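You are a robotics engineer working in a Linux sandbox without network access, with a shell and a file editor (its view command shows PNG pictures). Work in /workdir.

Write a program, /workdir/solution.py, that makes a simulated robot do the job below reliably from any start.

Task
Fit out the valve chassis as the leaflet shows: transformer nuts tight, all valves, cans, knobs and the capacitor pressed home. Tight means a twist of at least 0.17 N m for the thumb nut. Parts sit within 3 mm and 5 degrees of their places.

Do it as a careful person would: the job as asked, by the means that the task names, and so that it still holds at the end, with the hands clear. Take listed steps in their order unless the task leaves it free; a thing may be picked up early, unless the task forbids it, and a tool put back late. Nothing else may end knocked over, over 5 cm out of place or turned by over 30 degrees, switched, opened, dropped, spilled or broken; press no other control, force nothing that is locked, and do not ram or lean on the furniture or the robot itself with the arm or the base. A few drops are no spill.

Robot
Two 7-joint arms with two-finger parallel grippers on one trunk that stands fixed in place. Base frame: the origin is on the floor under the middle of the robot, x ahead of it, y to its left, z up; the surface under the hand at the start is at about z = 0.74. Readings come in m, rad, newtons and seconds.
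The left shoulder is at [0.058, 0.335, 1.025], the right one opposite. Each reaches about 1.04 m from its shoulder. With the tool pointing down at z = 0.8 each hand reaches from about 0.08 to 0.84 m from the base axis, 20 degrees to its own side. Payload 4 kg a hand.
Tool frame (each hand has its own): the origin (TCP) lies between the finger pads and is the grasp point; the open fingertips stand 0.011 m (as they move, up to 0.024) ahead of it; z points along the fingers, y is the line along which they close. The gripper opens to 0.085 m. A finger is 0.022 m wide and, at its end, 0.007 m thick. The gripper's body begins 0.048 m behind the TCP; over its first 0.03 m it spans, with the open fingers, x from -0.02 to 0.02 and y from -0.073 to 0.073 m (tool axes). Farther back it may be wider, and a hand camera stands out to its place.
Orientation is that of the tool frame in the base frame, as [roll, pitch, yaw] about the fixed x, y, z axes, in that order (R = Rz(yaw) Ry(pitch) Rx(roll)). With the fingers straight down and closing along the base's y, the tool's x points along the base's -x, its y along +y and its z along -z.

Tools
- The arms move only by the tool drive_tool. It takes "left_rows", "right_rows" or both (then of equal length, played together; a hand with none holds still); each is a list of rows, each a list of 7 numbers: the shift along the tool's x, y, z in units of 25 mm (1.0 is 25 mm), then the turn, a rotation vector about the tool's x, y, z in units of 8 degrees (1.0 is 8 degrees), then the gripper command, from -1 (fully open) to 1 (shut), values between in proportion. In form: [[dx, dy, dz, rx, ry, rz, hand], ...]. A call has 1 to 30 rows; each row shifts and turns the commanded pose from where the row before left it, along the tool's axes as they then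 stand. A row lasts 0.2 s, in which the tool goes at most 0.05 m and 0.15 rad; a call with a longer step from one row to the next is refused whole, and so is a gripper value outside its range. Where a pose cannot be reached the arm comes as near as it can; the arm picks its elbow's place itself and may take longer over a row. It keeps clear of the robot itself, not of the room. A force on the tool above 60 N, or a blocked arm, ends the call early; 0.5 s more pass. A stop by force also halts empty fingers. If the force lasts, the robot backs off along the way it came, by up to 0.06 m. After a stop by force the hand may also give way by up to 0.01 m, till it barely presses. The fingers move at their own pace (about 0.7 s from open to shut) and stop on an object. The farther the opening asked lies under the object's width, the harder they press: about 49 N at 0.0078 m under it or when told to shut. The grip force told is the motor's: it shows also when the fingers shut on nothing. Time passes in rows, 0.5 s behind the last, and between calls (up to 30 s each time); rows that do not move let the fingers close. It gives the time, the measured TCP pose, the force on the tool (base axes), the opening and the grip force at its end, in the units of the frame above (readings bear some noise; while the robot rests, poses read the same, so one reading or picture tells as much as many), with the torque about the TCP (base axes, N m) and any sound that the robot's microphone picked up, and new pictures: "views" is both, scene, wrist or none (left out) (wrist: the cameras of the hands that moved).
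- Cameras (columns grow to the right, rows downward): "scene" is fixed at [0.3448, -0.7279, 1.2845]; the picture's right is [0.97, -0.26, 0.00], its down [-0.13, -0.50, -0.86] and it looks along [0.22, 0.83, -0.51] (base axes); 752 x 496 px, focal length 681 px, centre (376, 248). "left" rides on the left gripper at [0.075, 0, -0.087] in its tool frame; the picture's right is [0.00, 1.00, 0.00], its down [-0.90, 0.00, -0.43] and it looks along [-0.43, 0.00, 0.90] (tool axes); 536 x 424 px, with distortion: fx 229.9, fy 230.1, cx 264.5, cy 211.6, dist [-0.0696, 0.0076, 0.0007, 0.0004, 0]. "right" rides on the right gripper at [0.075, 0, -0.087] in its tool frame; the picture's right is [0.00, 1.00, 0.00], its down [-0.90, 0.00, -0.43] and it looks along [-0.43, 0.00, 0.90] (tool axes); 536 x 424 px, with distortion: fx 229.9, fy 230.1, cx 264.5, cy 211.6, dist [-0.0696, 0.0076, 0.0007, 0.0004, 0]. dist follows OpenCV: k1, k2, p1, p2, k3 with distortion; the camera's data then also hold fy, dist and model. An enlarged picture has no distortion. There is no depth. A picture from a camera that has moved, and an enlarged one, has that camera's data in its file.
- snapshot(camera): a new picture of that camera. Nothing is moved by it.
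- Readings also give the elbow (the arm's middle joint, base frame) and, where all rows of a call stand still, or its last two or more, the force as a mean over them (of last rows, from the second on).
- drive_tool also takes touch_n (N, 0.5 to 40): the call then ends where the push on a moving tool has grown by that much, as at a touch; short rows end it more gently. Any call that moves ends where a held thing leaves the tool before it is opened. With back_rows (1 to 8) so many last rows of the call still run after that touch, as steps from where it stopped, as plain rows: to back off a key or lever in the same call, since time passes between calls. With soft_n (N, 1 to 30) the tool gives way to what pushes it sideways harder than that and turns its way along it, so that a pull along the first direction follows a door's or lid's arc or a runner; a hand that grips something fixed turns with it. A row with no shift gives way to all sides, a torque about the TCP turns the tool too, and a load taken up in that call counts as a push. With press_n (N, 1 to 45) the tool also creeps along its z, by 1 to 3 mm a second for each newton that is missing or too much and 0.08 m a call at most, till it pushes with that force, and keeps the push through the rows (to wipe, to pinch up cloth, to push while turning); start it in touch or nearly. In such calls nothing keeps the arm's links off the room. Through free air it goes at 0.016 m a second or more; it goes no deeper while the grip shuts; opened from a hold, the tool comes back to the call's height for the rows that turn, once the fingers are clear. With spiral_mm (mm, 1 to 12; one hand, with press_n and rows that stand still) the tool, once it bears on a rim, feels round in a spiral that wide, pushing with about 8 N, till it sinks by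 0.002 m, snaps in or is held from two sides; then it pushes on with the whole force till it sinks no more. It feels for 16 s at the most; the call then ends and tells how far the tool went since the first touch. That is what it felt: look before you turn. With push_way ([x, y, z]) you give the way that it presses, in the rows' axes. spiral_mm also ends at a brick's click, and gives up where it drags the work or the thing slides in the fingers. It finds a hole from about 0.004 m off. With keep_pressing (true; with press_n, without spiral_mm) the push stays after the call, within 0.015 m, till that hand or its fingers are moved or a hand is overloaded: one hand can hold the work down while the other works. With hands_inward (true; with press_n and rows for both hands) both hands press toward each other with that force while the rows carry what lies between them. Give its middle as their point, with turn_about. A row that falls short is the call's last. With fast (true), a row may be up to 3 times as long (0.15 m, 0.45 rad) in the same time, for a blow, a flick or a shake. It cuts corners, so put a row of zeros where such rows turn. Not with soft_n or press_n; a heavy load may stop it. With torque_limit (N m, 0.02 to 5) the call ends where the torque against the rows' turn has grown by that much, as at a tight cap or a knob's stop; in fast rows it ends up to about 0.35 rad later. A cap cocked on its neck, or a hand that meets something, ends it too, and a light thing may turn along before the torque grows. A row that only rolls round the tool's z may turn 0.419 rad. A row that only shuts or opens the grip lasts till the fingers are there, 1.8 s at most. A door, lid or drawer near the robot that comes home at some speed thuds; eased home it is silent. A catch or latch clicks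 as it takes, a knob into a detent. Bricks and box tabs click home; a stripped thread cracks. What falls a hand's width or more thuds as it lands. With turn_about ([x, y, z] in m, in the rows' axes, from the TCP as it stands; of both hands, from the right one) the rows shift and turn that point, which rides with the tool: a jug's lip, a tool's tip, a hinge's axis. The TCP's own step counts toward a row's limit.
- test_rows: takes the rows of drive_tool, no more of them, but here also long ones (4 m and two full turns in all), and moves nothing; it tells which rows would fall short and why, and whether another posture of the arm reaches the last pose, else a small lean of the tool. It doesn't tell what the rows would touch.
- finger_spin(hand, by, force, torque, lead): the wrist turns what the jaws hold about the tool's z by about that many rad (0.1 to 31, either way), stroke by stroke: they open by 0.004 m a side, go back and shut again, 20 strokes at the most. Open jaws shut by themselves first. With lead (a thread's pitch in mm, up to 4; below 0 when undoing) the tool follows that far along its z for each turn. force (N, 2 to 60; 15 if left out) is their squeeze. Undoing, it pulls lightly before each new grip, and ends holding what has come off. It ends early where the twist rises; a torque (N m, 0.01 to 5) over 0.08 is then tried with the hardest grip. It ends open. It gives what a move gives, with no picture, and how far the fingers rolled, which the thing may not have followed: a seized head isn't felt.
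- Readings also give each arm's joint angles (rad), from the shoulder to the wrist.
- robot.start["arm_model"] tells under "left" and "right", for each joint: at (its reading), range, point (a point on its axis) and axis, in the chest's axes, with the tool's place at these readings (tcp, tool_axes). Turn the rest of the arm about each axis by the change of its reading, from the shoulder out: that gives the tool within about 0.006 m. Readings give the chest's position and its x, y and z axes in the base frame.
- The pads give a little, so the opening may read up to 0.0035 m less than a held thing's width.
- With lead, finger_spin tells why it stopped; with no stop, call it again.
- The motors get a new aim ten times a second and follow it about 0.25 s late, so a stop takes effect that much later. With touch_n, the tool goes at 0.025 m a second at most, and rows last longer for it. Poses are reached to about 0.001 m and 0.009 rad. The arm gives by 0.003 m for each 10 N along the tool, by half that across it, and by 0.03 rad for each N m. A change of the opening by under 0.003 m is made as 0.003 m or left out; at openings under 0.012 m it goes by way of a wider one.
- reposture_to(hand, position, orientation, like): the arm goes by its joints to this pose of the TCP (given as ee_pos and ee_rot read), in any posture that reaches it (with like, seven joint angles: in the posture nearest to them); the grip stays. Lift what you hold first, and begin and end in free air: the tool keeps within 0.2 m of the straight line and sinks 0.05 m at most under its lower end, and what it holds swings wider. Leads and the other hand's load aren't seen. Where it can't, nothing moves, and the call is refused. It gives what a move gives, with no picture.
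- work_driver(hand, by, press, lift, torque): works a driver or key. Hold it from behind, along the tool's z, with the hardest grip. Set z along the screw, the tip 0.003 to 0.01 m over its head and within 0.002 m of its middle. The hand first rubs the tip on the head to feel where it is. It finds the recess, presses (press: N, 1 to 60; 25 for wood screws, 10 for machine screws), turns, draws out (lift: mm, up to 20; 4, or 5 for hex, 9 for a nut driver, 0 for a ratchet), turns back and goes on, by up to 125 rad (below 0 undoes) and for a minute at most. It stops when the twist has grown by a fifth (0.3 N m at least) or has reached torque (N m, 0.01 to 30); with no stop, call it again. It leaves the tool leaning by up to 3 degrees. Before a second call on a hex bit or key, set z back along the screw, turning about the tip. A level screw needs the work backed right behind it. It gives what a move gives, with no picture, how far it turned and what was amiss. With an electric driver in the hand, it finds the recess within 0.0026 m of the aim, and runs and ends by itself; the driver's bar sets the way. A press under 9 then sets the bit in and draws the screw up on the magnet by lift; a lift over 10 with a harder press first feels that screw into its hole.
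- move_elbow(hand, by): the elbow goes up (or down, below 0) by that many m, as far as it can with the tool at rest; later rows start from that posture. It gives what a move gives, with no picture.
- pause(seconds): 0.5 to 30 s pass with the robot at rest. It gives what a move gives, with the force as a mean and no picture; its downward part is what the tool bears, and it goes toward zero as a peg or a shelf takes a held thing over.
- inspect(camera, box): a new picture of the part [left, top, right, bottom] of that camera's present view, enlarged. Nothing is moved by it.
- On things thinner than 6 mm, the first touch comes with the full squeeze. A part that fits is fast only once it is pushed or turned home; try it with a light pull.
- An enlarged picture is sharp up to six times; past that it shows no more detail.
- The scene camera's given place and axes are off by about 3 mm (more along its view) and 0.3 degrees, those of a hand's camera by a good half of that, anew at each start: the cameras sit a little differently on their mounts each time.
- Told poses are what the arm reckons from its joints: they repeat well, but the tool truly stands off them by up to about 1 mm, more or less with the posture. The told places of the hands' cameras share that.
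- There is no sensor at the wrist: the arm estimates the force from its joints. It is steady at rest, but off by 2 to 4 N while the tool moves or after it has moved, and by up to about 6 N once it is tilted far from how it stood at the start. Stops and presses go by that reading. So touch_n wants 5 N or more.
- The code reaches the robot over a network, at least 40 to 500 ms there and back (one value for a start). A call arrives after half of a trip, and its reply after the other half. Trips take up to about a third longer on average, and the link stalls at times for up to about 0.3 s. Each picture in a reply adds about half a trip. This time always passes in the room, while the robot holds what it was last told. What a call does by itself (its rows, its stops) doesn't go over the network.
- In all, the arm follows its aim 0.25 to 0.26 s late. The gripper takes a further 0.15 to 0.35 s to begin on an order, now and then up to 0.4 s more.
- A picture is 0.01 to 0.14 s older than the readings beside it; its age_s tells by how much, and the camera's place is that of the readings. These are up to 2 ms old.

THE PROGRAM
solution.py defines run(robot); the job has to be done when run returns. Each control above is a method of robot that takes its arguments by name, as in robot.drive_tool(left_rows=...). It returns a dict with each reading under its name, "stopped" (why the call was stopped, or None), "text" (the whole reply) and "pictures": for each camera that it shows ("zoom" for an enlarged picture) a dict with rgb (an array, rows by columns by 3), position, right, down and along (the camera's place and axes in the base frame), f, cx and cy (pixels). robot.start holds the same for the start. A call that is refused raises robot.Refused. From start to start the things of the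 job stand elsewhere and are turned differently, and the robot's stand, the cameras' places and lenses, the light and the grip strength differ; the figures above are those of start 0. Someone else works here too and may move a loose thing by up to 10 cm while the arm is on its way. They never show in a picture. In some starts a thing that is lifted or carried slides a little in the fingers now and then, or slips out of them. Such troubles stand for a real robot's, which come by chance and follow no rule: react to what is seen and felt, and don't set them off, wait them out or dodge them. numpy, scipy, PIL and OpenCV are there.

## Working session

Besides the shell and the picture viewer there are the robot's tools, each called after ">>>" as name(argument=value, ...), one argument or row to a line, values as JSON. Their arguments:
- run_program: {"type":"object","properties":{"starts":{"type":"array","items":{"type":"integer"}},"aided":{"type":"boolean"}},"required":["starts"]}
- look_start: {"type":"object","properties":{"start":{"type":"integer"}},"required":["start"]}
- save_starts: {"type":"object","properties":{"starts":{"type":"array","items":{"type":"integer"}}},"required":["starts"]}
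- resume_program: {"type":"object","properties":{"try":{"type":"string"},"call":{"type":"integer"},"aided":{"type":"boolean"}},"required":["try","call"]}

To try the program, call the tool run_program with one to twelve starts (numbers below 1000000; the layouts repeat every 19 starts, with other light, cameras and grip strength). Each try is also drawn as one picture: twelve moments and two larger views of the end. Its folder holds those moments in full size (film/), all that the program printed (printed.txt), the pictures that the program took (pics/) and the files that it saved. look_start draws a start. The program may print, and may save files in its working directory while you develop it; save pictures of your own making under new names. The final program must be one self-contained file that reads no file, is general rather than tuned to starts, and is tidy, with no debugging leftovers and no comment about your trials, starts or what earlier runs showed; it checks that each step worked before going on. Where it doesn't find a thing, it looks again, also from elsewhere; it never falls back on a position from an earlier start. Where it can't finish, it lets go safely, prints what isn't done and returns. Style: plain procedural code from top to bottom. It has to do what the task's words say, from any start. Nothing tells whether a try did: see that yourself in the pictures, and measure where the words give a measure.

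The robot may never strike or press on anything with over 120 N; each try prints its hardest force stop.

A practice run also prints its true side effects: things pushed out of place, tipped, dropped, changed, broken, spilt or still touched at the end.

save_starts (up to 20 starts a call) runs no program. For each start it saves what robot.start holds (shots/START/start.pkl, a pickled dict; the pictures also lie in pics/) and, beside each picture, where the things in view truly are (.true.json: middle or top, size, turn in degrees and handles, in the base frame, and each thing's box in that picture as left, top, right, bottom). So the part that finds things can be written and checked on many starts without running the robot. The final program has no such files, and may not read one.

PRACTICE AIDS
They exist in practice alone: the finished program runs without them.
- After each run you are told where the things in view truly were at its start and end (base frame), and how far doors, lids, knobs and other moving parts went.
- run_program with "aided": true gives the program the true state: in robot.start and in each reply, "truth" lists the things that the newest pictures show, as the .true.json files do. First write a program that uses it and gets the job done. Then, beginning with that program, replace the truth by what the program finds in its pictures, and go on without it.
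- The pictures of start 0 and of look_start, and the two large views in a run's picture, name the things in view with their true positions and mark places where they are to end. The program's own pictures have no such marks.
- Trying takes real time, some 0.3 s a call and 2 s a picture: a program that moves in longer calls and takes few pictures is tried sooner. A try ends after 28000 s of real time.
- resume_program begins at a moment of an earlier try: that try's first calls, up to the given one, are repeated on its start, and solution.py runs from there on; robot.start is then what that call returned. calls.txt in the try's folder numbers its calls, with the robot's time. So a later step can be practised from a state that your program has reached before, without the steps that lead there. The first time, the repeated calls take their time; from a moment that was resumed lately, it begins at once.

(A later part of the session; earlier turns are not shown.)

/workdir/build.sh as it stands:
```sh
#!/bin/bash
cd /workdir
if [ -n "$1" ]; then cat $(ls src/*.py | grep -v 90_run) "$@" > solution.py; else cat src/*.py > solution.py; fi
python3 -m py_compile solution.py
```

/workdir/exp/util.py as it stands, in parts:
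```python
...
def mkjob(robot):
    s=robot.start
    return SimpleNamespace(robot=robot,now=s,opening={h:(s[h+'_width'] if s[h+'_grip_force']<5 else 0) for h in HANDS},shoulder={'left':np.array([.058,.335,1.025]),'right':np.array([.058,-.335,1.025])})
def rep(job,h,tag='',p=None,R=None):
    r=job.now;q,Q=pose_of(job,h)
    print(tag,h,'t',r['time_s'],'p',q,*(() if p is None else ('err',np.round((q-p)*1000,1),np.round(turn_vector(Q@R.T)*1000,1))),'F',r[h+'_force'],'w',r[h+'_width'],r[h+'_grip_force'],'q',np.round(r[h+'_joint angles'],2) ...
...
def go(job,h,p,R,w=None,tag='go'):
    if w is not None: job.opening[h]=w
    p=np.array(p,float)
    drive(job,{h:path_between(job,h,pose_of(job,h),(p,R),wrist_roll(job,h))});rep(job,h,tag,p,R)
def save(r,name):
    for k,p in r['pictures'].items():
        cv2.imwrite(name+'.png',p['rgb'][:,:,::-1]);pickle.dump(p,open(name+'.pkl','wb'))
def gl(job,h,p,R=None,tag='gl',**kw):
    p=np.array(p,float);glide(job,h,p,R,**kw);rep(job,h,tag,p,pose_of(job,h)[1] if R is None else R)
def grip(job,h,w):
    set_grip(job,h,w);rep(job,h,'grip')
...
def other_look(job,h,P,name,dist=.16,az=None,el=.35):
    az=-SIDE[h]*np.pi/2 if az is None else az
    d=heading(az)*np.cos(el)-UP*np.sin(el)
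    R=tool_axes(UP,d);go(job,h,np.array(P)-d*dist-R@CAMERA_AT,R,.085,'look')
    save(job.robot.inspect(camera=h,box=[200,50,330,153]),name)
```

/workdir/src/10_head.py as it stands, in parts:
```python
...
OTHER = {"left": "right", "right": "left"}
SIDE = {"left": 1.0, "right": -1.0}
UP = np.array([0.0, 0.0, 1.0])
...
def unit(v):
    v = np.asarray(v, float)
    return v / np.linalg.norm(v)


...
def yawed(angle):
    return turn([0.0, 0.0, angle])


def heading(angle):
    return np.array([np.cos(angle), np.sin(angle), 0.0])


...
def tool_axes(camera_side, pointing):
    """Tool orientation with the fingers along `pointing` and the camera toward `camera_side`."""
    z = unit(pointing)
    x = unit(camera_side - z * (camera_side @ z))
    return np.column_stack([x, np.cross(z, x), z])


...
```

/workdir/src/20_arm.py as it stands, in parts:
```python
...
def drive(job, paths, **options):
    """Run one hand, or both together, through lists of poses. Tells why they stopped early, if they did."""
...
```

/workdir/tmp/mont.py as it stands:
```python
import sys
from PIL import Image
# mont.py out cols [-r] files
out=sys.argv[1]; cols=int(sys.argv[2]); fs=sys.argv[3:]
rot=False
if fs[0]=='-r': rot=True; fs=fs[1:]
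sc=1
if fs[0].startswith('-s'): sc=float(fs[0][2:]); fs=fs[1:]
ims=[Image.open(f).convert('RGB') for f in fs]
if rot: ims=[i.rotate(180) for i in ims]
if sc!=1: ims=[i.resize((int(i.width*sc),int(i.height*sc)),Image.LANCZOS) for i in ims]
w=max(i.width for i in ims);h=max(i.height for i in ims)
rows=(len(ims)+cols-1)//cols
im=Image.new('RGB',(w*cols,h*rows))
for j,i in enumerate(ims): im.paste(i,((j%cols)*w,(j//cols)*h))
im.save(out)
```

```bash
cd /workdir/runs/010_start2 && grep -E '^(go|gl|grip|still|spin|look)' printed.txt | cut -c1-330; grep -vE '^(go|gl|grip|still|spin|look|left_|right_|chest|time_s)' printed.txt; python3 ../../tmp/mont.py ../../tmp/m.png 3 tr_held.png nut_helda.png nut_ona.png nut_heldb.png nut_onb.png side.png
```

```text
go right t 5.2 p [ 0.4499 -0.35    0.9992] err [-0.1  0.  -0.8] [ 1.6 -5.  -4. ] F [1.1, 0.8, -0.8] w 0.0853 0.1 q [-0.15  0.25 -0.12  1.74  0.03  1.16  0.02] None {}
go left t 10.3 p [0.6812 0.3825 0.9004] err [ 0.2 -0.5  0.4] [1.7 1.9 1.8] F [0.9, -1.1, -2.3] w 0.0751 0.1 q [-0.07  0.87  0.04  0.98 -0.03  1.3   0.17] None {}
gl left t 11.6 p [0.682  0.3834 0.8005] err [1.  0.4 0.5] [ 0.3 -4.  -2.2] F [2.0, -1.2, -0.4] w 0.0751 0.1 q [-0.08  0.97  0.03  1.1  -0.03  1.06  0.18] None {}
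gl left t 13.2 p [0.6795 0.3833 0.7736] err [-1.5  0.3 -1.4] [ 0.5 -2.  -0.2] F [1.8, -2.3, -1.0] w 0.0751 0.0 q [-0.08  1.    0.03  1.13 -0.03  1.01  0.18] None {}
grip left t 15.9 p [0.6798 0.3835 0.7743] F [0.4, -1.5, 0.4] w 0.052 50.7 q [-0.07  1.    0.03  1.13 -0.03  1.01  0.18] None {'left_mean force': [1.85, -2.41, -0.92], 'right_mean force': [0.86, 1.09, -0.91]}
gl left t 17.6 p [0.6812 0.3824 0.9289] err [ 0.2 -0.6 -1.1] [-1.4  3.1 -2.2] F [2.0, -1.4, -7.4] w 0.052 50.3 q [-0.07  0.85  0.03  0.92 -0.03  1.37  0.17] None {}
go left t 19.4 p [0.6232 0.2247 0.904 ] err [ 7.2 16.7  4. ] [ 1.6 -2.  -1. ] F [1.8, -1.1, -1.5] w 0.0161 1.7 q [ 0.21  0.74  0.04  1.23 -0.03  1.17 -0.16] stopped in row 5 (left hand): the held thing left the tool; the commanded pose is now the measured one {'heard': 'thud', 'stopped in row 5 (left hand)': 'the held thing left
gl left t 20.4 p [0.6162 0.208  0.8707] err [ 0.2 -0.  -0.3] [ 1.6 -2.  -1. ] F [1.4, -2.4, -1.1] w 0.0 28.4 q [ 0.24  0.77  0.04  1.3  -0.03  1.08 -0.19] None {}
gl left t 23.9 p [0.6163 0.2081 0.8176] err [ 0.3  0.1 -0.4] [ 1.6 -2.  -1. ] F [0.9, -1.3, 0.1] w 0.0 28.4 q [ 0.24  0.83  0.04  1.35 -0.03  0.96 -0.19] None {}
grip left t 25.6 p [0.6162 0.2074 0.818 ] F [0.9, -2.0, -0.7] w 0.0705 0.0 q [ 0.23  0.83  0.03  1.35 -0.04  0.96 -0.18] None {'left_mean force': [0.8, -1.91, -0.45], 'right_mean force': [0.87, 0.96, -1.34]}
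gl left t 27.0 p [0.6163 0.2086 0.9397] err [ 0.3  0.6 -0.3] [ 1.6 -2.   5. ] F [-0.6, -1.3, -1.6] w 0.0705 0.1 q [ 0.24  0.7   0.04  1.19 -0.03  1.25 -0.2 ] None {}
go left t 30.1 p [0.4233 0.2972 0.9011] err [-0.5  0.   1.1] [-7.  -1.6  3.2] F [2.9, -1.5, 0.0] w 0.0403 0.1 q [ 0.42  0.33  0.44  2.01 -0.2   0.84 -1.45] None {}
gl left t 31.6 p [0.4238 0.298  0.7785] err [ 0.   0.8 -1.5] [7.  5.6 0.2] F [1.0, 0.0, 0.0] w 0.0403 0.0 q [ 0.31  0.6   0.3   2.12 -0.37  0.47 -1.3 ] None {}
gl left t 32.4 p [0.423  0.2968 0.7694] err [-0.8 -0.4  0.9] [ 4.  -5.6 -1.8] F [1.2, -0.2, 0.1] w 0.0403 0.1 q [ 0.29  0.62  0.28  2.14 -0.39  0.42 -1.28] None {}
grip left t 33.7 p [0.4229 0.2969 0.7696] F [1.0, -0.3, 0.2] w 0.0247 50.9 q [ 0.29  0.62  0.28  2.14 -0.39  0.42 -1.28] None {'left_mean force': [1.06, -0.24, 0.1], 'right_mean force': [1.21, 1.07, -0.25]}
grip left t 35.0 p [0.4229 0.2969 0.7696] F [1.0, -0.3, 0.0] w 0.0408 0.2 q [ 0.29  0.62  0.28  2.14 -0.39  0.42 -1.28] None {'left_mean force': [1.04, -0.25, 0.02], 'right_mean force': [1.25, 1.09, -0.24]}
gl left t 38.2 p [0.4247 0.2974 0.7684] err [ 0.9  0.2 -0.1] [-1.6  5.  -5. ] F [1.6, 0.2, -2.1] w 0.0408 0.0 q [ 0.    0.63 -0.12  2.12  0.17  0.41 -0.24] None {}
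grip left t 39.7 p [0.4247 0.2975 0.7686] F [1.7, 0.3, -1.7] w 0.0247 51.1 q [ 0.    0.63 -0.12  2.12  0.16  0.41 -0.24] None {'left_mean force': [1.61, 0.18, -1.94], 'right_mean force': [1.22, 0.94, -0.32]}
gl left t 41.5 p [0.4235 0.297  0.9302] err [-0.3 -0.2  0.2] [-1.6 -2.  -3. ] F [0.8, -1.9, -2.2] w 0.0247 50.4 q [-0.07  0.28 -0.19  1.94  0.07  0.92 -0.15] None {}
go left t 43.6 p [0.5907 0.2078 0.9089] err [ 0.7 -0.2 -1.1] [-0.6  2.   5. ] F [1.3, 0.0, -1.5] w 0.0247 50.8 q [ 0.13  0.68 -0.16  1.34  0.11  1.13 -0.31] None {}
gl left t 44.6 p [0.5896 0.2085 0.8638] err [-0.4  0.5  0.3] [-1.6  0.  -3. ] F [0.8, -2.2, -1.9] w 0.0247 50.2 q [ 0.13  0.73 -0.16  1.41  0.12  1.01 -0.31] None {}
gl left t 46.9 p [0.5914 0.2083 0.8547] err [1.4 0.3 8.2] [-1.6 -5.  -2. ] F [4.5, -1.0, -1.4] w 0.0247 50.9 q [ 0.14  0.74 -0.15  1.42  0.12  0.98 -0.31] stopped in row 8 (left hand): the force on the tool changed by as much as was asked; the commanded pose now lies on the row's line, as far along as the tool got {'stopped in r
still left t 54.2 p [0.5919 0.2082 0.8546] F [2.0, -0.1, -0.3] w 0.0247 50.9 q [ 0.14  0.75 -0.14  1.39  0.12  1.02 -0.32] stopped in row 3 (left hand): it sank and bears again, or is held from two sides; the commanded pose is now the measured one {'left_mean force': [2.19, 0.44, 6.51], 'right_mean force': [1.02, 0.86, -0.67], '
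spin left t 103.5 p [0.5909 0.2085 0.8529] F [1.5, -1.5, -1.6] w 0.0372 0.1 q [-0.12  0.86 -0.66  1.37  0.55  1.12  1.94] None {'left_mean force': [1.44, -1.69, -1.55], 'right_mean force': [0.66, 0.09, -0.59], 'fingers rolled': 12.008, 'strokes': 5}
spin left t 163.8 p [0.5908 0.2086 0.8516] F [2.0, -0.4, -2.2] w 0.0372 0.1 q [-0.03  0.81 -0.48  1.38  0.39  1.07  1.48] None {'left_mean force': [1.56, -0.48, -2.44], 'right_mean force': [0.44, 0.46, -0.96], 'fingers rolled': 12.008, 'strokes': 5}
spin left t 223.3 p [0.5908 0.2078 0.8491] F [1.1, -1.5, -1.5] w 0.0351 0.0 q [ 0.05  0.79 -0.32  1.37  0.26  1.06  1.02] None {'left_mean force': [0.49, -1.48, -1.7], 'right_mean force': [0.51, 0.27, -0.28], 'fingers rolled': 12.008, 'strokes': 6}
gl left t 224.7 p [0.5887 0.2074 0.9405] err [-1.3 -0.6  0.5] [0. 0. 0.] F [1.2, -3.2, -2.4] w 0.04 0.0 q [ 0.04  0.69 -0.35  1.25  0.23  1.27  1.04] None {}
go left t 229.8 p [0.3907 0.207  0.8995] err [ 0.4  0.  -0.5] [3.  0.4 5.2] F [2.8, -1.2, 0.3] w 0.04 0.1 q [ 0.63  0.31  0.35  2.04 -0.14  0.82 -1.78] None {}
gl left t 231.1 p [0.3902 0.2074 0.7804] err [-0.1  0.4  0.4] [3.  3.6 3.2] F [0.7, -0.8, -1.3] w 0.04 0.1 q [ 0.53  0.58  0.23  2.17 -0.3   0.43 -1.63] None {}
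gl left t 232.2 p [0.3901 0.2062 0.7684] err [-0.2 -0.8 -0.1] [-0.  -6.6 -5.8] F [0.6, -0.5, 0.0] w 0.04 0.1 q [ 0.51  0.61  0.21  2.18 -0.32  0.38 -1.61] None {}
grip left t 233.7 p [0.39   0.2063 0.7685] F [0.7, -1.5, 0.7] w 0.0247 50.5 q [ 0.5   0.61  0.2   2.18 -0.32  0.38 -1.6 ] None {'left_mean force': [0.62, -1.26, 0.5], 'right_mean force': [0.77, 1.61, -0.91]}
grip left t 234.9 p [0.39   0.2063 0.7685] F [0.6, -1.5, 0.7] w 0.0395 0.0 q [ 0.5   0.61  0.2   2.18 -0.32  0.38 -1.6 ] None {'left_mean force': [0.63, -1.47, 0.66], 'right_mean force': [0.77, 1.61, -0.94]}
gl left t 238.2 p [0.3908 0.2074 0.7686] err [0.5 0.4 0.1] [2.6 0.  3. ] F [1.9, -3.5, -1.6] w 0.0395 0.1 q [ 0.24  0.61 -0.16  2.16  0.25  0.38 -0.6 ] None {}
grip left t 239.7 p [0.3907 0.2074 0.7686] F [1.9, -3.3, -1.6] w 0.0247 50.7 q [ 0.24  0.61 -0.16  2.16  0.25  0.38 -0.6 ] None {'left_mean force': [1.92, -3.34, -1.56], 'right_mean force': [0.75, 1.56, -0.93]}
gl left t 241.5 p [0.3898 0.207  0.9304] err [-0.5  0.   0.4] [-3.6  2.  -7. ] F [1.1, -1.8, -2.9] w 0.0247 51.0 q [ 0.08  0.27 -0.34  1.97  0.11  0.92 -0.46] None {}
go left t 243.6 p [0.6423 0.2088 0.9108] err [0.3 0.8 0.8] [ 1.6 -3.   4. ] F [1.1, -1.7, -2.0] w 0.0247 50.8 q [ 0.1   0.8  -0.23  1.11  0.18  1.24 -0.32] None {}
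gl left t 244.8 p [0.6426 0.2078 0.863 ] err [ 0.6 -0.2 -0.5] [ 1.6 -2.   4. ] F [2.4, -2.5, -0.3] w 0.0247 51.0 q [ 0.1   0.85 -0.22  1.18  0.18  1.13 -0.33] None {}
gl left t 247.1 p [0.6422 0.2085 0.8549] err [0.2 0.5 8.4] [-5.6  1.  -5. ] F [3.3, -1.9, 0.8] w 0.0247 50.5 q [ 0.09  0.86 -0.22  1.19  0.18  1.12 -0.31] stopped in row 8 (left hand): the force on the tool changed by as much as was asked; the commanded pose now lies on the row's line, as far along as the tool got {'stopped in r
still left t 263.1 p [0.6416 0.2089 0.8544] F [1.7, 0.1, -1.4] w 0.0247 51.1 q [ 0.1   0.87 -0.22  1.17  0.18  1.14 -0.28] stopped in row 3 (left hand): it sank and bears again, or is held from two sides; the commanded pose is now the measured one {'left_mean force': [2.56, -2.29, 7.4], 'right_mean force': [-0.15, 1.22, -0.29], 
spin left t 313.8 p [0.6404 0.2093 0.8523] F [1.7, -1.3, -0.2] w 0.0377 0.0 q [-0.07  0.94 -0.61  1.16  0.52  1.21  2.09] None {'left_mean force': [2.18, -1.16, -0.26], 'right_mean force': [-0.01, 1.23, -0.59], 'fingers rolled': 12.008, 'strokes': 5}
spin left t 374.6 p [0.6408 0.2086 0.8501] F [1.1, -1.1, -1.1] w 0.0377 0.0 q [ 0.    0.92 -0.44  1.14  0.38  1.19  1.62] None {'left_mean force': [1.01, -1.07, -1.01], 'right_mean force': [0.14, 1.29, -0.32], 'fingers rolled': 12.008, 'strokes': 5}
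spin left t 435.2 p [0.6412 0.2088 0.8478] F [2.4, -1.4, -1.4] w 0.0377 0.2 q [ 0.06  0.9  -0.3   1.15  0.25  1.17  1.14] None {'left_mean force': [1.99, -1.49, -1.32], 'right_mean force': [0.14, 1.49, -0.7], 'fingers rolled': 12.008, 'strokes': 5}
gl left t 436.4 p [0.6415 0.2079 0.9404] err [-0.5 -0.1  0.4] [0. 0. 0.] F [0.3, -0.9, -0.5] w 0.0408 0.0 q [ 0.07  0.81 -0.32  1.    0.23  1.39  1.16] None {}
look right t 440.3 p [0.6168 0.029  0.8319] err [ 0.8  0.  -0.4] [-2.8 -0.3 -2.3] F [1.8, 2.4, -4.2] w 0.0853 0.0 q [-0.32  1.35 -1.02  1.38 -0.16  0.57  1.69] None {}
left joints allow a turn about the tool's z of: [3.84, -3.491]
left joints allow a turn about the tool's z of: [4.014, -3.491]
the left tool went since the first touch: [0.0005, 0.0, -0.0001]
stopped in row 3 (left hand): it sank and bears again, or is held from two sides; the commanded pose is now the measured one
fingers rolled: 12.008
strokes: 5
fingers rolled: 12.008
strokes: 5
fingers rolled: 12.008
strokes: 6
left joints allow a turn about the tool's z of: [3.84, -3.316]
the left tool went since the first touch: [-0.0008, 0.0003, -0.0003]
stopped in row 3 (left hand): it sank and bears again, or is held from two sides; the commanded pose is now the measured one
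fingers rolled: 12.008
strokes: 5
fingers rolled: 12.008
strokes: 5
fingers rolled: 12.008
strokes: 5
```

View /workdir/tmp/m.png

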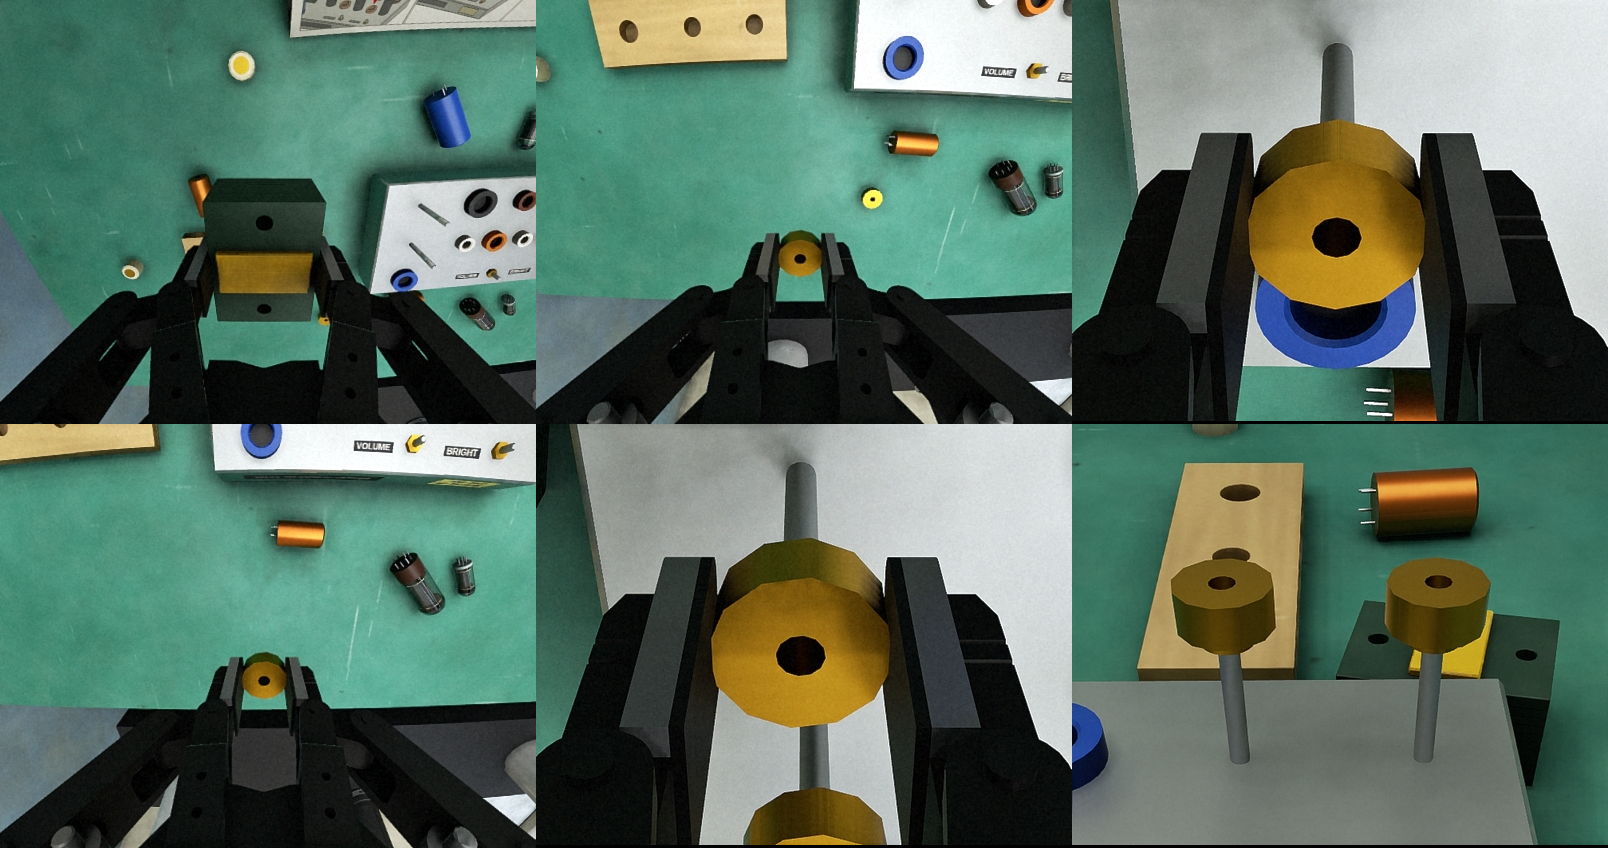

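```bash
cd /workdir && cat > exp/e4.py <<'E'
C=np.array([.59,.1,.74]);Rc=yawed(np.radians(-90))
ch=lambda *p:C+Rc@np.array(p)
def park(job,h): go(job,h,[.42,.4*SIDE[h],1.0],tool_axes(heading(0),-UP),tag='park')
def probe(job,h,p,R,depth,fmax=45):
    for k in range(int(depth*1000)+1):
        q=p-UP*k*.001
        drive(job,{h:[(q,R)]*3});r=job.now
        print('   z %.1f act %.1f'%((q[2]-.74)*1000,(r[h+'_ee_pos'][2]-.74)*1000),r[h+'_force'],r.get('heard',''),r['stopped'] or '')
        if r[h+'_force'][2]>fmax: break
def transfer(job,g,c,top,L,r,sg):
    k=OTHER[g];a=heading(np.radians(top));c=np.array(c)
    R=tool_axes(-a,-UP);gp=c+a*(sg-L/2);gp[2]=.74+.0255
    go(job,g,gp+[0,0,.12],R,2*r+.014);gl(job,g,gp+[0,0,.03],R);gl(job,g,gp,R,touch_n=8);grip(job,g,0);gl(job,g,gp+[0,0,.15],R)
    s=SIDE[k];H=np.array([.42,-.1*s,.92]);A=unit([0,s,1]);Z=unit([0,s,-1])
    go(job,g,H-Z*(.0255-r),tool_axes(-A,Z))
    Rv=tool_axes(np.array([-1.,0,0]),-A)
    sr=max(sg+.015,L-.028)
    go(job,k,H+A*(L-sg+.05),Rv,2*r+.014);gl(job,k,H+A*(sr-sg+.024),Rv,touch_n=8);grip(job,k,0);grip(job,g,2*r+.02)
    gl(job,g,H-Z*.08);park(job,g)
    return sr+.024
def insert(job,h,xy,off,yaw,name,z0=.056,depth=.016):
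    R=tool_axes(heading(yaw),-UP)
    go(job,h,ch(*xy,.15+off),R);save(job.robot.inspect(camera=h,box=[180,150,350,285]),name+'_held')
    gl(job,h,ch(*xy,z0+.01+off),R);print('pin tip zero at',off*1000)
    probe(job,h,ch(*xy,z0+off),R,depth)
    save(job.robot.inspect(camera=h,box=[180,150,350,285]),name+'_in')
    grip(job,h,job.now[h+'_width']+.012);gl(job,h,ch(*xy,.15+off),R);park(job,h)
def run(robot):
    job=mkjob(robot);h='left'
    park(job,'right')
    R=tool_axes(heading(np.radians(-4)),-UP)
    go(job,h,[.681,.383,.9],R,.075)
    gl(job,h,[.681,.383,.80],R)
    gl(job,h,[.681,.383,.770],R,touch_n=8)
    grip(job,h,0)
    gl(job,h,[.681,.383,.88],R)
    R=tool_axes(heading(0),-UP)
    go(job,h,ch(-.108,.026,.14),R)
    gl(job,h,ch(-.108,.026,.030+.096),R)
    gl(job,h,ch(-.108,.026,.030+.040),R,touch_n=12,step=.004)
    grip(job,h,.07)
    gl(job,h,ch(-.108,.026,.2),R)
    for n,s,k in (([.4238,.2972],0.,'a'),([.3903,.207],.052,'b')):
        R=tool_axes(heading(0),-UP)
        go(job,h,[*n,.9],R,.04)
        gl(job,h,[*n,.78],R);gl(job,h,[*n,.74+.0245+.004],R)
        grip(job,h,0)
        gl(job,h,[*n,.9],R)
        go(job,h,ch(-.108,s,.16),R)
        gl(job,h,ch(-.108,s,.091+.0285+.004),R)
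        gl(job,h,ch(-.108,s,.078+.0285),R,touch_n=6,step=.002)
        for i in range(4):
            job.now=robot.finger_spin(hand=h,by=20,force=15,torque=.25,lead=.8);rep(job,h,'spin')
            if job.now['stopped'] or job.now['fingers rolled']<19: break
        job.opening[h]=.04
        gl(job,h,ch(-.108,s,.2),None)
    park(job,h)
    off=transfer(job,'left',[.734,.177,.755],212,.065,.0155,.018);insert(job,'right',(-.108,-.054),off,0,'cap')
    off=transfer(job,'right',[.404,.023,.755],228,.089,.0155,.036);insert(job,'left',(-.038,.052),off,0,'large')
    off=transfer(job,'right',[.64,-.393,.751],11,.073,.011,.025);insert(job,'left',(.07,.052),off,0,'tall')
    off=transfer(job,'right',[.414,-.037,.749],212,.051,.0095,.010);insert(job,'left',(.04,-.002),off,0,'small')
    other_look(job,'right',ch(-.03,.0,.08),'side',dist=.4,az=1.,el=.5);park(job,'right')
    go(job,'right',[.37,-.36,.9],tool_axes(heading(.52),-UP));save(robot.snapshot(camera='right'),'scr')
E
./build.sh exp/util.py exp/e4.py
```

```text
(no output)
```

>>> run_program(
  starts=[21],
  aided=true,
)

```text
start 21: the program ran to its end; ended at 405 s after 173 calls; force stops 0; side effects: none; picture: runs/011_start21/film.png
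truly, at the start (base frame, m): valve chassis middle [0.59, 0.1, 0.785], turned -90.0 degrees; mains transformer middle [0.681, 0.383, 0.758], turned -94.0 degrees; small valve middle [0.414, -0.037, 0.749], turned 122.0 degrees; small valve middle [0.717, 0.057, 0.749], turned 85.0 degrees; small valve middle [0.721, -0.113, 0.749], turned 119.0 degrees; tall valve middle [0.719, -0.041, 0.751], turned 75.0 degrees; tall valve middle [0.64, -0.393, 0.751], turned -79.0 degrees; tall valve middle [0.746, -0.206, 0.751], turned 93.0 degrees; large valve middle [0.404, 0.023, 0.755], turned 138.0 degrees; copper coil can middle [0.656, 0.458, 0.753], turned -173.0 degrees; copper coil can middle [0.458, 0.171, 0.753], turned 87.0 degrees; smoothing capacitor middle [0.734, 0.177, 0.755], turned 32.0 degrees; screening can middle [0.4, -0.341, 0.753], turned -150.0 degrees; screening can middle [0.825, -0.268, 0.753], turned 0.0 degrees; screening can middle [0.81, -0.137, 0.753], turned -41.0 degrees; control knob middle [0.547, 0.592, 0.749], turned -58.0 degrees
truly, at the end (base frame, m): valve chassis middle [0.59, 0.1, 0.785], turned -90.0 degrees; mains transformer middle [0.617, 0.207, 0.804], turned -90.0 degrees; small valve middle [0.588, 0.059, 0.813], turned 112.0 degrees; small valve middle [0.721, -0.113, 0.749], turned 119.0 degrees; tall valve middle [0.719, -0.041, 0.751], turned 75.0 degrees; tall valve middle [0.642, 0.029, 0.824], turned 113.0 degrees; tall valve middle [0.746, -0.206, 0.751], turned 93.0 degrees; large valve middle [0.583, 0.121, 0.806], turned 90.0 degrees; copper coil can middle [0.656, 0.458, 0.753], turned -173.0 degrees; copper coil can middle [0.458, 0.171, 0.753], turned 87.0 degrees; smoothing capacitor middle [0.531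, 0.166, 0.802], turned -2.0 degrees; screening can middle [0.4, -0.341, 0.753], turned -150.0 degrees; screening can middle [0.825, -0.268, 0.753], turned 0.0 degrees; screening can middle [0.81, -0.137, 0.753], turned -41.0 degrees; control knob middle [0.547, 0.592, 0.749], turned -58.0 degrees; control knob middle [0.793, 0.397, 0.749], turned -97.0 degrees
.0] w 0.0389 0.0 q [-0.39  0.37 -0.34  2.01 -0.8   1.02 -0.98] None {}
park right t 346.1 p [ 0.4199 -0.3997  1.0008] err [-0.1  0.3  0.8] [ 3.6 -2.   2. ] F [0.3, 0.6, -0.8] w 0.0389 0.0 q [-0.47  0.21 -0.33  1.79  0.07  1.15  0.12] None {}
go left t 351.5 p [0.5883 0.0598 0.9389] err [ 0.3 -0.2 -0.1] [-3.6  4.   0. ] F [0.0, -0.1, -0.7] w 0.0179 61.9 q [ 0.29  0.8  -0.41  1.06  0.29  1.34 -0.65] None {}
gl left t 353.3 p [0.5883 0.0598 0.8551] err [ 0.3 -0.2  0.1] [ 1.6 -3.   2. ] F [0.0, -0.7, -0.2] w 0.0179 61.6 q [ 0.29  0.87 -0.37  1.19  0.32  1.13 -0.68] None {}
pin tip zero at 49.0
   z 105.0 act 105.2 [-1.1, -0.7, 0.2]  
   z 104.0 act 104.6 [-2.8, 0.4, 1.9]  
   z 103.0 act 104.2 [-4.3, 1.1, 3.6]  
   z 102.0 act 104.1 [-5.8, 2.7, 6.6]  
   z 101.0 act 103.4 [-6.3, 4.2, 10.9]  
   z 100.0 act 101.1 [-5.4, 4.9, 13.2]  
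   z 99.0 act 98.1 [-3.2, 4.8, 12.7] snap 
   z 98.0 act 98.1 [-1.8, 5.3, 11.7]  
   z 97.0 act 98.1 [-1.9, 6.2, 13.1]  
   z 96.0 act 98.1 [-1.3, 7.0, 15.7]  
   z 95.0 act 98.0 [-0.7, 8.2, 19.6]  
   z 94.0 act 97.9 [-2.3, 9.5, 25.0]  
   z 93.0 act 97.8 [-3.7, 11.9, 31.9]  
   z 92.0 act 97.5 [-5.9, 14.6, 40.6]  
   z 91.0 act 90.3 [-4.6, 14.6, 39.1]  
   z 90.0 act 90.3 [-4.3, 16.3, 39.6]  
   z 89.0 act 90.2 [-4.0, 17.0, 41.1]  
grip left t 377.0 p [0.5886 0.0608 0.8301] F [-0.6, -0.8, -1.5] w 0.0308 0.1 q [ 0.29  0.91 -0.38  1.21  0.34  1.08 -0.69] None {'left_mean force': [-0.46, -0.76, -1.19], 'right_mean force': [0.02, 0.07, -0.32]}
gl left t 379.1 p [0.5822 0.0529 0.9101] err [ -5.8  -7.1 -28.9] [-19.5  23.1  -8.8] F [-0.3, 0.0, 1.1] w 0.0308 0.1 q [ 0.28  0.83 -0.41  1.11  0.28  1.27 -0.65] None {}
park left t 382.3 p [0.4204 0.3991 0.9993] err [ 0.4 -0.9 -0.7] [-1.6 -1.  -3. ] F [-0.7, -0.7, -0.2] w 0.0308 0.1 q [-0.53  0.22 -0.41  1.79  0.09  1.15  0.09] None {}
look right t 394.1 p [ 0.4273 -0.1438  0.9024] err [  5.1 -12.4  -1.8] [-210.1 -202.4  179. ] F [-1.2, 0.2, 2.5] w 0.0851 0.0 q [-0.92  0.98 -1.19  2.53 -3.06  0.38 -1.68] None {'right hand out of reach, approached as far as the arm can': 'row 7 (row 7: joint 4, 5 at its end (1 is at the shoulder); short by 0.004 m and 0.07 rad)'}
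park right t 403.2 p [ 0.4204 -0.3997  1.0009] err [0.4 0.3 0.9] [-1.6  2.   2. ] F [-0.5, 0.9, -0.5] w 0.0851 0.0 q [-1.03  1.02 -1.92  1.77 -2.19 -1.75  2.25] None {}
go right t 404.8 p [ 0.3698 -0.3602  0.8997] err [-0.2 -0.2 -0.3] [-4.9 -2.8 -0. ] F [0.1, 0.1, 0.6] w 0.0851 0.1 q [-0.96  1.2  -1.9   2.13 -2.06 -1.64  2.41] None {}
```

```bash
cd /workdir/runs/011_start21 && grep -E '^(spin|   z|pin)|stopped|heard' printed.txt | sed 's/q \[[^]]*\]//; s/.left_mean force.*right_mean force.: \[[^]]*\]//' | cut -c1-330; python3 ../../tmp/mont.py ../../tmp/m.png 4 -s.75 {cap,large,tall,small}_held.png {cap,large,tall,small}_in.png side.png scr.png
```

```text
gl left t 23.5 p [0.6156 0.2077 0.8152] err [-0.4 -0.3  5.2] [ 1.6 -2.   2. ] F [0.7, -0.5, -5.6] w 0.052 60.9  stopped in row 14 (left hand): the force on the tool changed by as much as was asked; the commanded pose now lies on the row's line, as far along as the tool got {'stopped in row 14 (left hand)': "the force on the tool
gl left t 39.0 p [0.5899 0.2087 0.8546] err [-0.1  0.7  8.1] [-0.4  0.  -5. ] F [-0.8, -1.0, -0.1] w 0.0248 61.9  stopped in row 6 (left hand): the force on the tool changed by as much as was asked; the commanded pose now lies on the row's line, as far along as the tool got {'stopped in row 6 (left hand)': "the force on the tool
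spin left t 103.9 p [0.5894 0.2093 0.8517] F [-0.2, -1.4, 0.3] w 0.0375 0.1  None {, 'fingers rolled': 16.232, 'strokes': 6}
gl left t 116.3 p [0.3889 0.207  0.8987] err [-1.4  0.  -1.3] [-1.6 -3.   2. ] F [-1.0, 0.6, 0.1] w 0.0 43.4  stopped in row 4 (left hand): the held thing left the tool; the commanded pose is now the measured one {'stopped in row 4 (left hand)': 'the held thing left the tool; the commanded pose is now the measured one'}
gl left t 121.5 p [0.643  0.2079 0.8546] err [ 1.  -0.1  8.1] [-1.6 -4.   2. ] F [-0.7, -0.8, 0.3] w 0.0 42.8  stopped in row 9 (left hand): the force on the tool changed by as much as was asked; the commanded pose now lies on the row's line, as far along as the tool got {'stopped in row 9 (left hand)': "the force on the tool ch
spin left t 123.7 p [0.643  0.2079 0.8546] F [-0.5, -0.9, -0.1] w 0.0 43.8  the jaws are shut, and hold nothing {, 'fingers rolled': 0.0, 'strokes': 0}
pin tip zero at 61.00000000000001
   z 117.0 act 116.7 [1.5, 2.6, 2.2]  
   z 116.0 act 116.4 [0.8, 2.6, 3.5]  
   z 115.0 act 115.7 [2.2, 3.0, 3.5]  
   z 114.0 act 115.6 [2.8, 3.2, 5.5]  
   z 113.0 act 115.2 [2.9, 3.3, 6.9]  
   z 112.0 act 114.9 [3.4, 3.1, 9.9]  
   z 111.0 act 114.5 [2.3, 2.3, 14.8]  
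   z 110.0 act 113.4 [3.6, 2.0, 18.4]  
   z 109.0 act 113.1 [2.9, 1.2, 22.8]  
   z 108.0 act 112.4 [3.6, -0.5, 27.0]  
   z 107.0 act 108.1 [4.2, 3.0, 25.7] snap 
   z 106.0 act 108.1 [3.9, 2.4, 29.1]  
   z 105.0 act 108.1 [3.0, 1.3, 32.7]  
   z 104.0 act 108.0 [0.2, -0.4, 37.6]  
   z 103.0 act 99.3 [0.7, -0.4, 35.0]  
   z 102.0 act 99.3 [2.8, 2.6, 30.4]  
   z 101.0 act 99.3 [2.2, 3.2, 29.0]  
park right t 198.2 p [ 0.4213 -0.3998  0.9988] err [ 1.3  0.2 -1.2] [-0.4  1.   0. ] F [0.5, 1.0, -0.8] w 0.0432 0.0  None {'heard': 'pop'}
pin tip zero at 84.99999999999999
   z 141.0 act 143.3 [-2.0, -0.6, 4.2]  
   z 140.0 act 143.7 [-1.8, -1.6, 7.4]  
   z 139.0 act 143.6 [-2.2, -0.1, 13.6]  
   z 138.0 act 143.7 [-2.7, 0.2, 21.4]  
   z 137.0 act 143.6 [-3.5, 0.3, 29.0]  
   z 136.0 act 143.5 [-4.8, 1.0, 38.8]  
   z 135.0 act 142.7 [-5.7, 0.1, 48.4]  
pin tip zero at 69.0
   z 125.0 act 125.4 [-0.3, -1.0, -0.9]  
   z 124.0 act 123.9 [-1.1, -1.0, -0.3]  
   z 123.0 act 123.0 [-1.6, 0.8, 1.0]  
   z 122.0 act 123.0 [-0.8, 1.7, 1.8]  
   z 121.0 act 122.5 [-1.0, 2.0, 3.8]  
   z 120.0 act 121.3 [0.4, 1.5, 5.5]  
   z 119.0 act 121.1 [-0.6, 2.4, 8.1]  
   z 118.0 act 120.6 [-1.6, 3.2, 11.7]  
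   z 117.0 act 118.7 [-1.1, 4.4, 12.9]  
   z 116.0 act 115.4 [-0.5, 5.8, 12.1] snap 
   z 115.0 act 115.4 [0.6, 7.2, 12.5]  
   z 114.0 act 115.4 [1.0, 7.1, 13.7]  
   z 113.0 act 115.4 [0.8, 8.8, 17.3]  
   z 112.0 act 115.3 [0.2, 10.3, 21.2]  
   z 111.0 act 115.4 [0.9, 11.0, 26.1]  
   z 110.0 act 115.3 [-1.5, 12.9, 34.3]  
   z 109.0 act 115.3 [-2.8, 15.1, 41.3]  
pin tip zero at 49.0
   z 105.0 act 105.2 [-1.1, -0.7, 0.2]  
   z 104.0 act 104.6 [-2.8, 0.4, 1.9]  
   z 103.0 act 104.2 [-4.3, 1.1, 3.6]  
   z 102.0 act 104.1 [-5.8, 2.7, 6.6]  
   z 101.0 act 103.4 [-6.3, 4.2, 10.9]  
   z 100.0 act 101.1 [-5.4, 4.9, 13.2]  
   z 99.0 act 98.1 [-3.2, 4.8, 12.7] snap 
   z 98.0 act 98.1 [-1.8, 5.3, 11.7]  
   z 97.0 act 98.1 [-1.9, 6.2, 13.1]  
   z 96.0 act 98.1 [-1.3, 7.0, 15.7]  
   z 95.0 act 98.0 [-0.7, 8.2, 19.6]  
   z 94.0 act 97.9 [-2.3, 9.5, 25.0]  
   z 93.0 act 97.8 [-3.7, 11.9, 31.9]  
   z 92.0 act 97.5 [-5.9, 14.6, 40.6]  
   z 91.0 act 90.3 [-4.6, 14.6, 39.1]  
   z 90.0 act 90.3 [-4.3, 16.3, 39.6]  
   z 89.0 act 90.2 [-4.0, 17.0, 41.1]  
```

View /workdir/tmp/m.png

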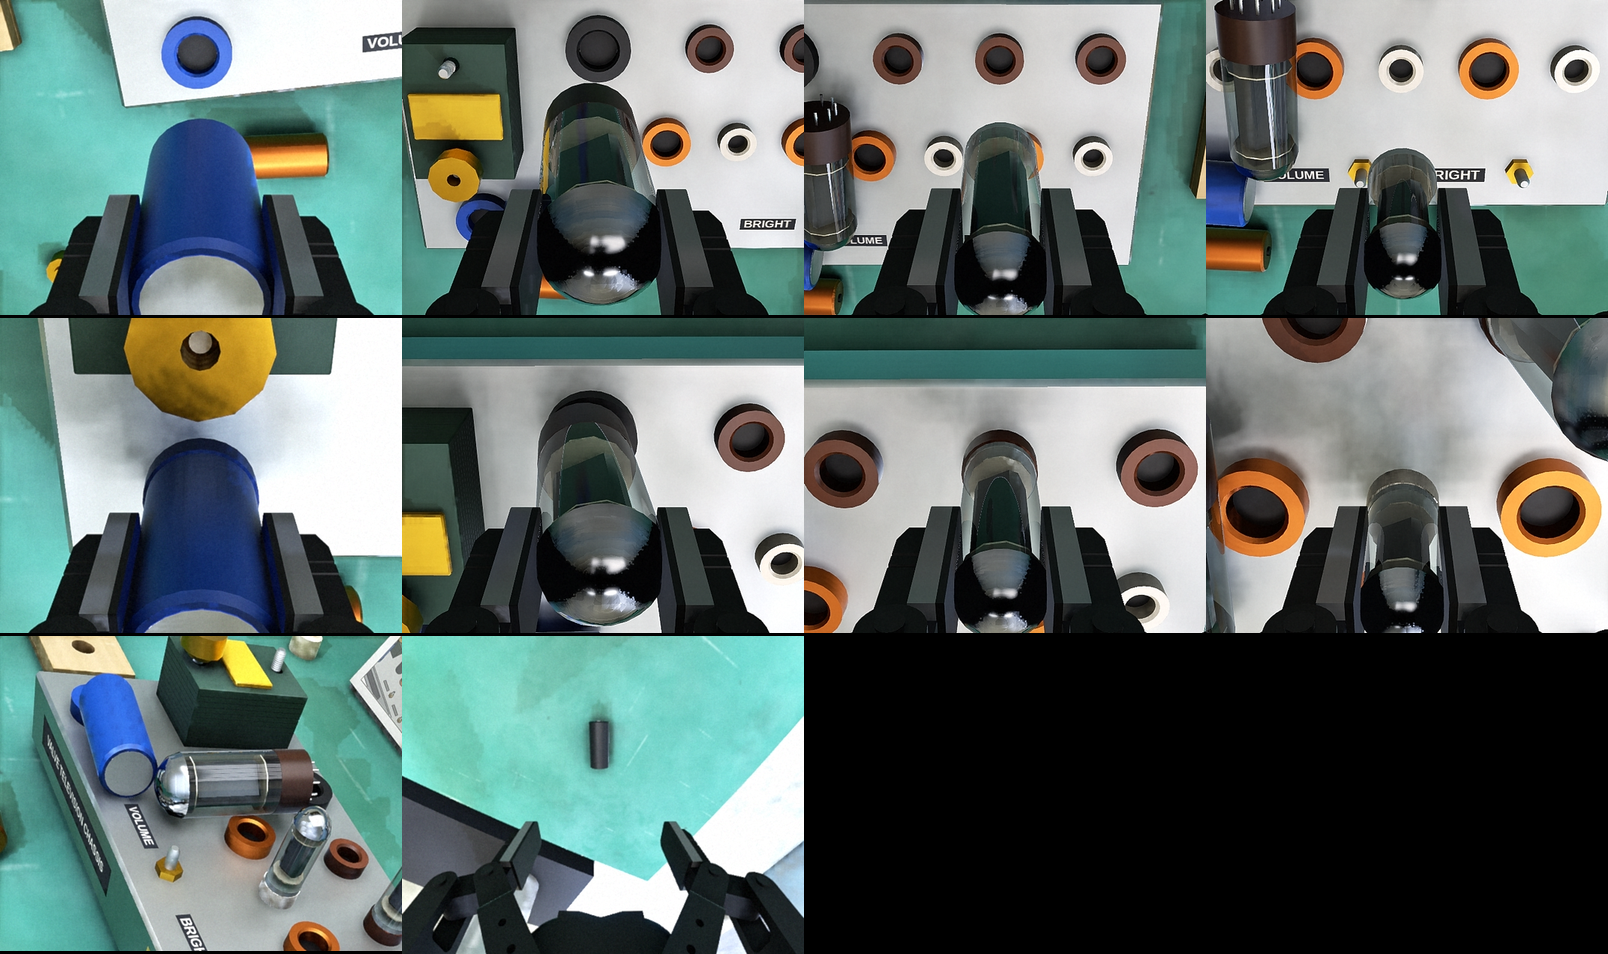

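```bash
cd /workdir/runs; ls -l --time-style=full-iso 010_start2 011_start21 011_start21/pics 011_start21/film| awk '{print $7,$9}' | cut -c1-8,19-; head -30 011_start21/calls.txt | cut -c1-200; for d in 00[5-9]*; do echo $d $(stat -c %y $d/printed.txt | cut -c12-19) $(stat -c %y $d/solution.py | cut -c12-19) $(tail -1 $d/calls.txt | cut -c1-60); done
```

```text
 
 
00:00:00 calls.txt
10:49:13 film
00:00:00 film.png
10:26:30 nut_helda.pkl
10:26:30 nut_helda.png
10:38:20 nut_heldb.pkl
10:38:20 nut_heldb.png
10:27:25 nut_ona.pkl
10:27:25 nut_ona.png
10:39:30 nut_onb.pkl
10:39:30 nut_onb.png
10:48:18 pics
10:48:16 printed.txt
10:48:18 side.pkl
10:48:18 side.png
10:24:59 solution.py
10:25:35 tr_held.pkl
10:25:35 tr_held.png
 
 
 
00:00:00 calls.txt
11:01:24 cap_held.pkl
11:01:24 cap_held.png
11:03:27 cap_in.pkl
11:03:27 cap_in.png
11:19:19 film
00:00:00 film.png
11:06:56 large_held.pkl
11:06:56 large_held.png
11:08:14 large_in.pkl
11:08:14 large_in.png
11:18:51 pics
11:18:50 printed.txt
11:18:51 scr.pkl
11:18:51 scr.png
11:18:26 side.pkl
11:18:26 side.png
11:15:24 small_held.pkl
11:15:24 small_held.png
11:17:31 small_in.pkl
11:17:31 small_in.png
10:52:35 solution.py
11:10:59 tall_held.pkl
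11:10:59 tall_held.png
11:12:58 tall_in.pkl
11:12:58 tall_in.png
 
 
 
00:00:00 00_0s.png
00:00:00 01_16s.png
00:00:00 02_34s.png
00:00:00 03_111s.png
00:00:00 04_133s.png
00:00:00 05_158s.png
00:00:00 06_189s.png
00:00:00 07_225s.png
00:00:00 08_267s.png
00:00:00 09_299s.png
00:00:00 10_355s.png
00:00:00 11_405s.png
 
 
 
00:00:00 000_left.json
00:00:00 000_left.png
00:00:00 000_right.json
00:00:00 000_right.png
00:00:00 000_scene.json
00:00:00 000_scene.png
00:00:00 060_zoom.json
00:00:00 060_zoom.png
00:00:00 082_zoom.json
00:00:00 082_zoom.png
00:00:00 102_zoom.json
00:00:00 102_zoom.png
00:00:00 112_zoom.json
00:00:00 112_zoom.png
00:00:00 132_zoom.json
00:00:00 132_zoom.png
00:00:00 152_zoom.json
00:00:00 152_zoom.png
00:00:00 171_zoom.json
00:00:00 171_zoom.png
00:00:00 192_zoom.json
00:00:00 192_zoom.png
00:00:00 199_zoom.json
00:00:00 199_zoom.png
00:00:00 203_right.json
00:00:00 203_right.png
1 5.4 s drive_tool
2 10.6 s drive_tool
3 11.9 s drive_tool
4 13.8 s drive_tool
5 15.8 s drive_tool
6 17.2 s drive_tool
7 18.8 s drive_tool
8 19.7 s drive_tool
9 23.5 s drive_tool
10 24.8 s drive_tool
11 26.4 s drive_tool
12 28.8 s drive_tool
13 30.4 s drive_tool
14 31.3 s drive_tool
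15 32.8 s drive_tool
16 34.2 s drive_tool
17 36.1 s drive_tool
18 37.1 s drive_tool
19 39.0 s drive_tool
20 103.9 s finger_spin
21 105.2 s drive_tool
22 111.3 s drive_tool
23 112.5 s drive_tool
24 113.4 s drive_tool
25 114.8 s drive_tool
26 116.3 s drive_tool
27 118.1 s drive_tool
28 119.2 s drive_tool
29 121.5 s drive_tool
30 123.7 s finger_spin
005_start0 09:59:48 09:59:48 27 26.8 s inspect
005_start1 09:59:49 09:59:49 27 19.7 s inspect
005_start2 09:59:48 09:59:47 27 24.5 s inspect
005_start3 09:59:49 09:59:49 27 22.8 s inspect
006_start10 10:01:35 10:01:35 27 24.1 s inspect
006_start11 10:02:07 10:02:06 27 22.4 s inspect
006_start4 10:02:05 10:02:05 27 21.3 s inspect
006_start5 10:01:37 10:01:36 27 31.9 s inspect
006_start6 10:02:04 10:02:03 27 24.5 s inspect
006_start7 10:02:06 10:02:06 27 30.2 s inspect
006_start8 10:01:36 10:01:36 27 17.6 s inspect
006_start9 10:01:38 10:01:37 27 21.1 s inspect
007_start12 10:03:49 10:03:49 27 19.5 s inspect
007_start13 10:03:49 10:03:49 27 24.5 s inspect
007_start14 10:04:19 10:04:18 27 27.7 s inspect
007_start15 10:03:51 10:03:50 27 19.4 s inspect
007_start16 10:04:17 10:04:16 27 26.4 s inspect
007_start17 10:03:51 10:03:50 27 23.5 s inspect
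007_start18 10:04:18 10:04:18 27 30.6 s inspect
008_start0 10:10:04 10:08:44 29 33.5 s drive_tool
009_start0 10:14:34 10:12:56 18 49.0 s drive_tool
```

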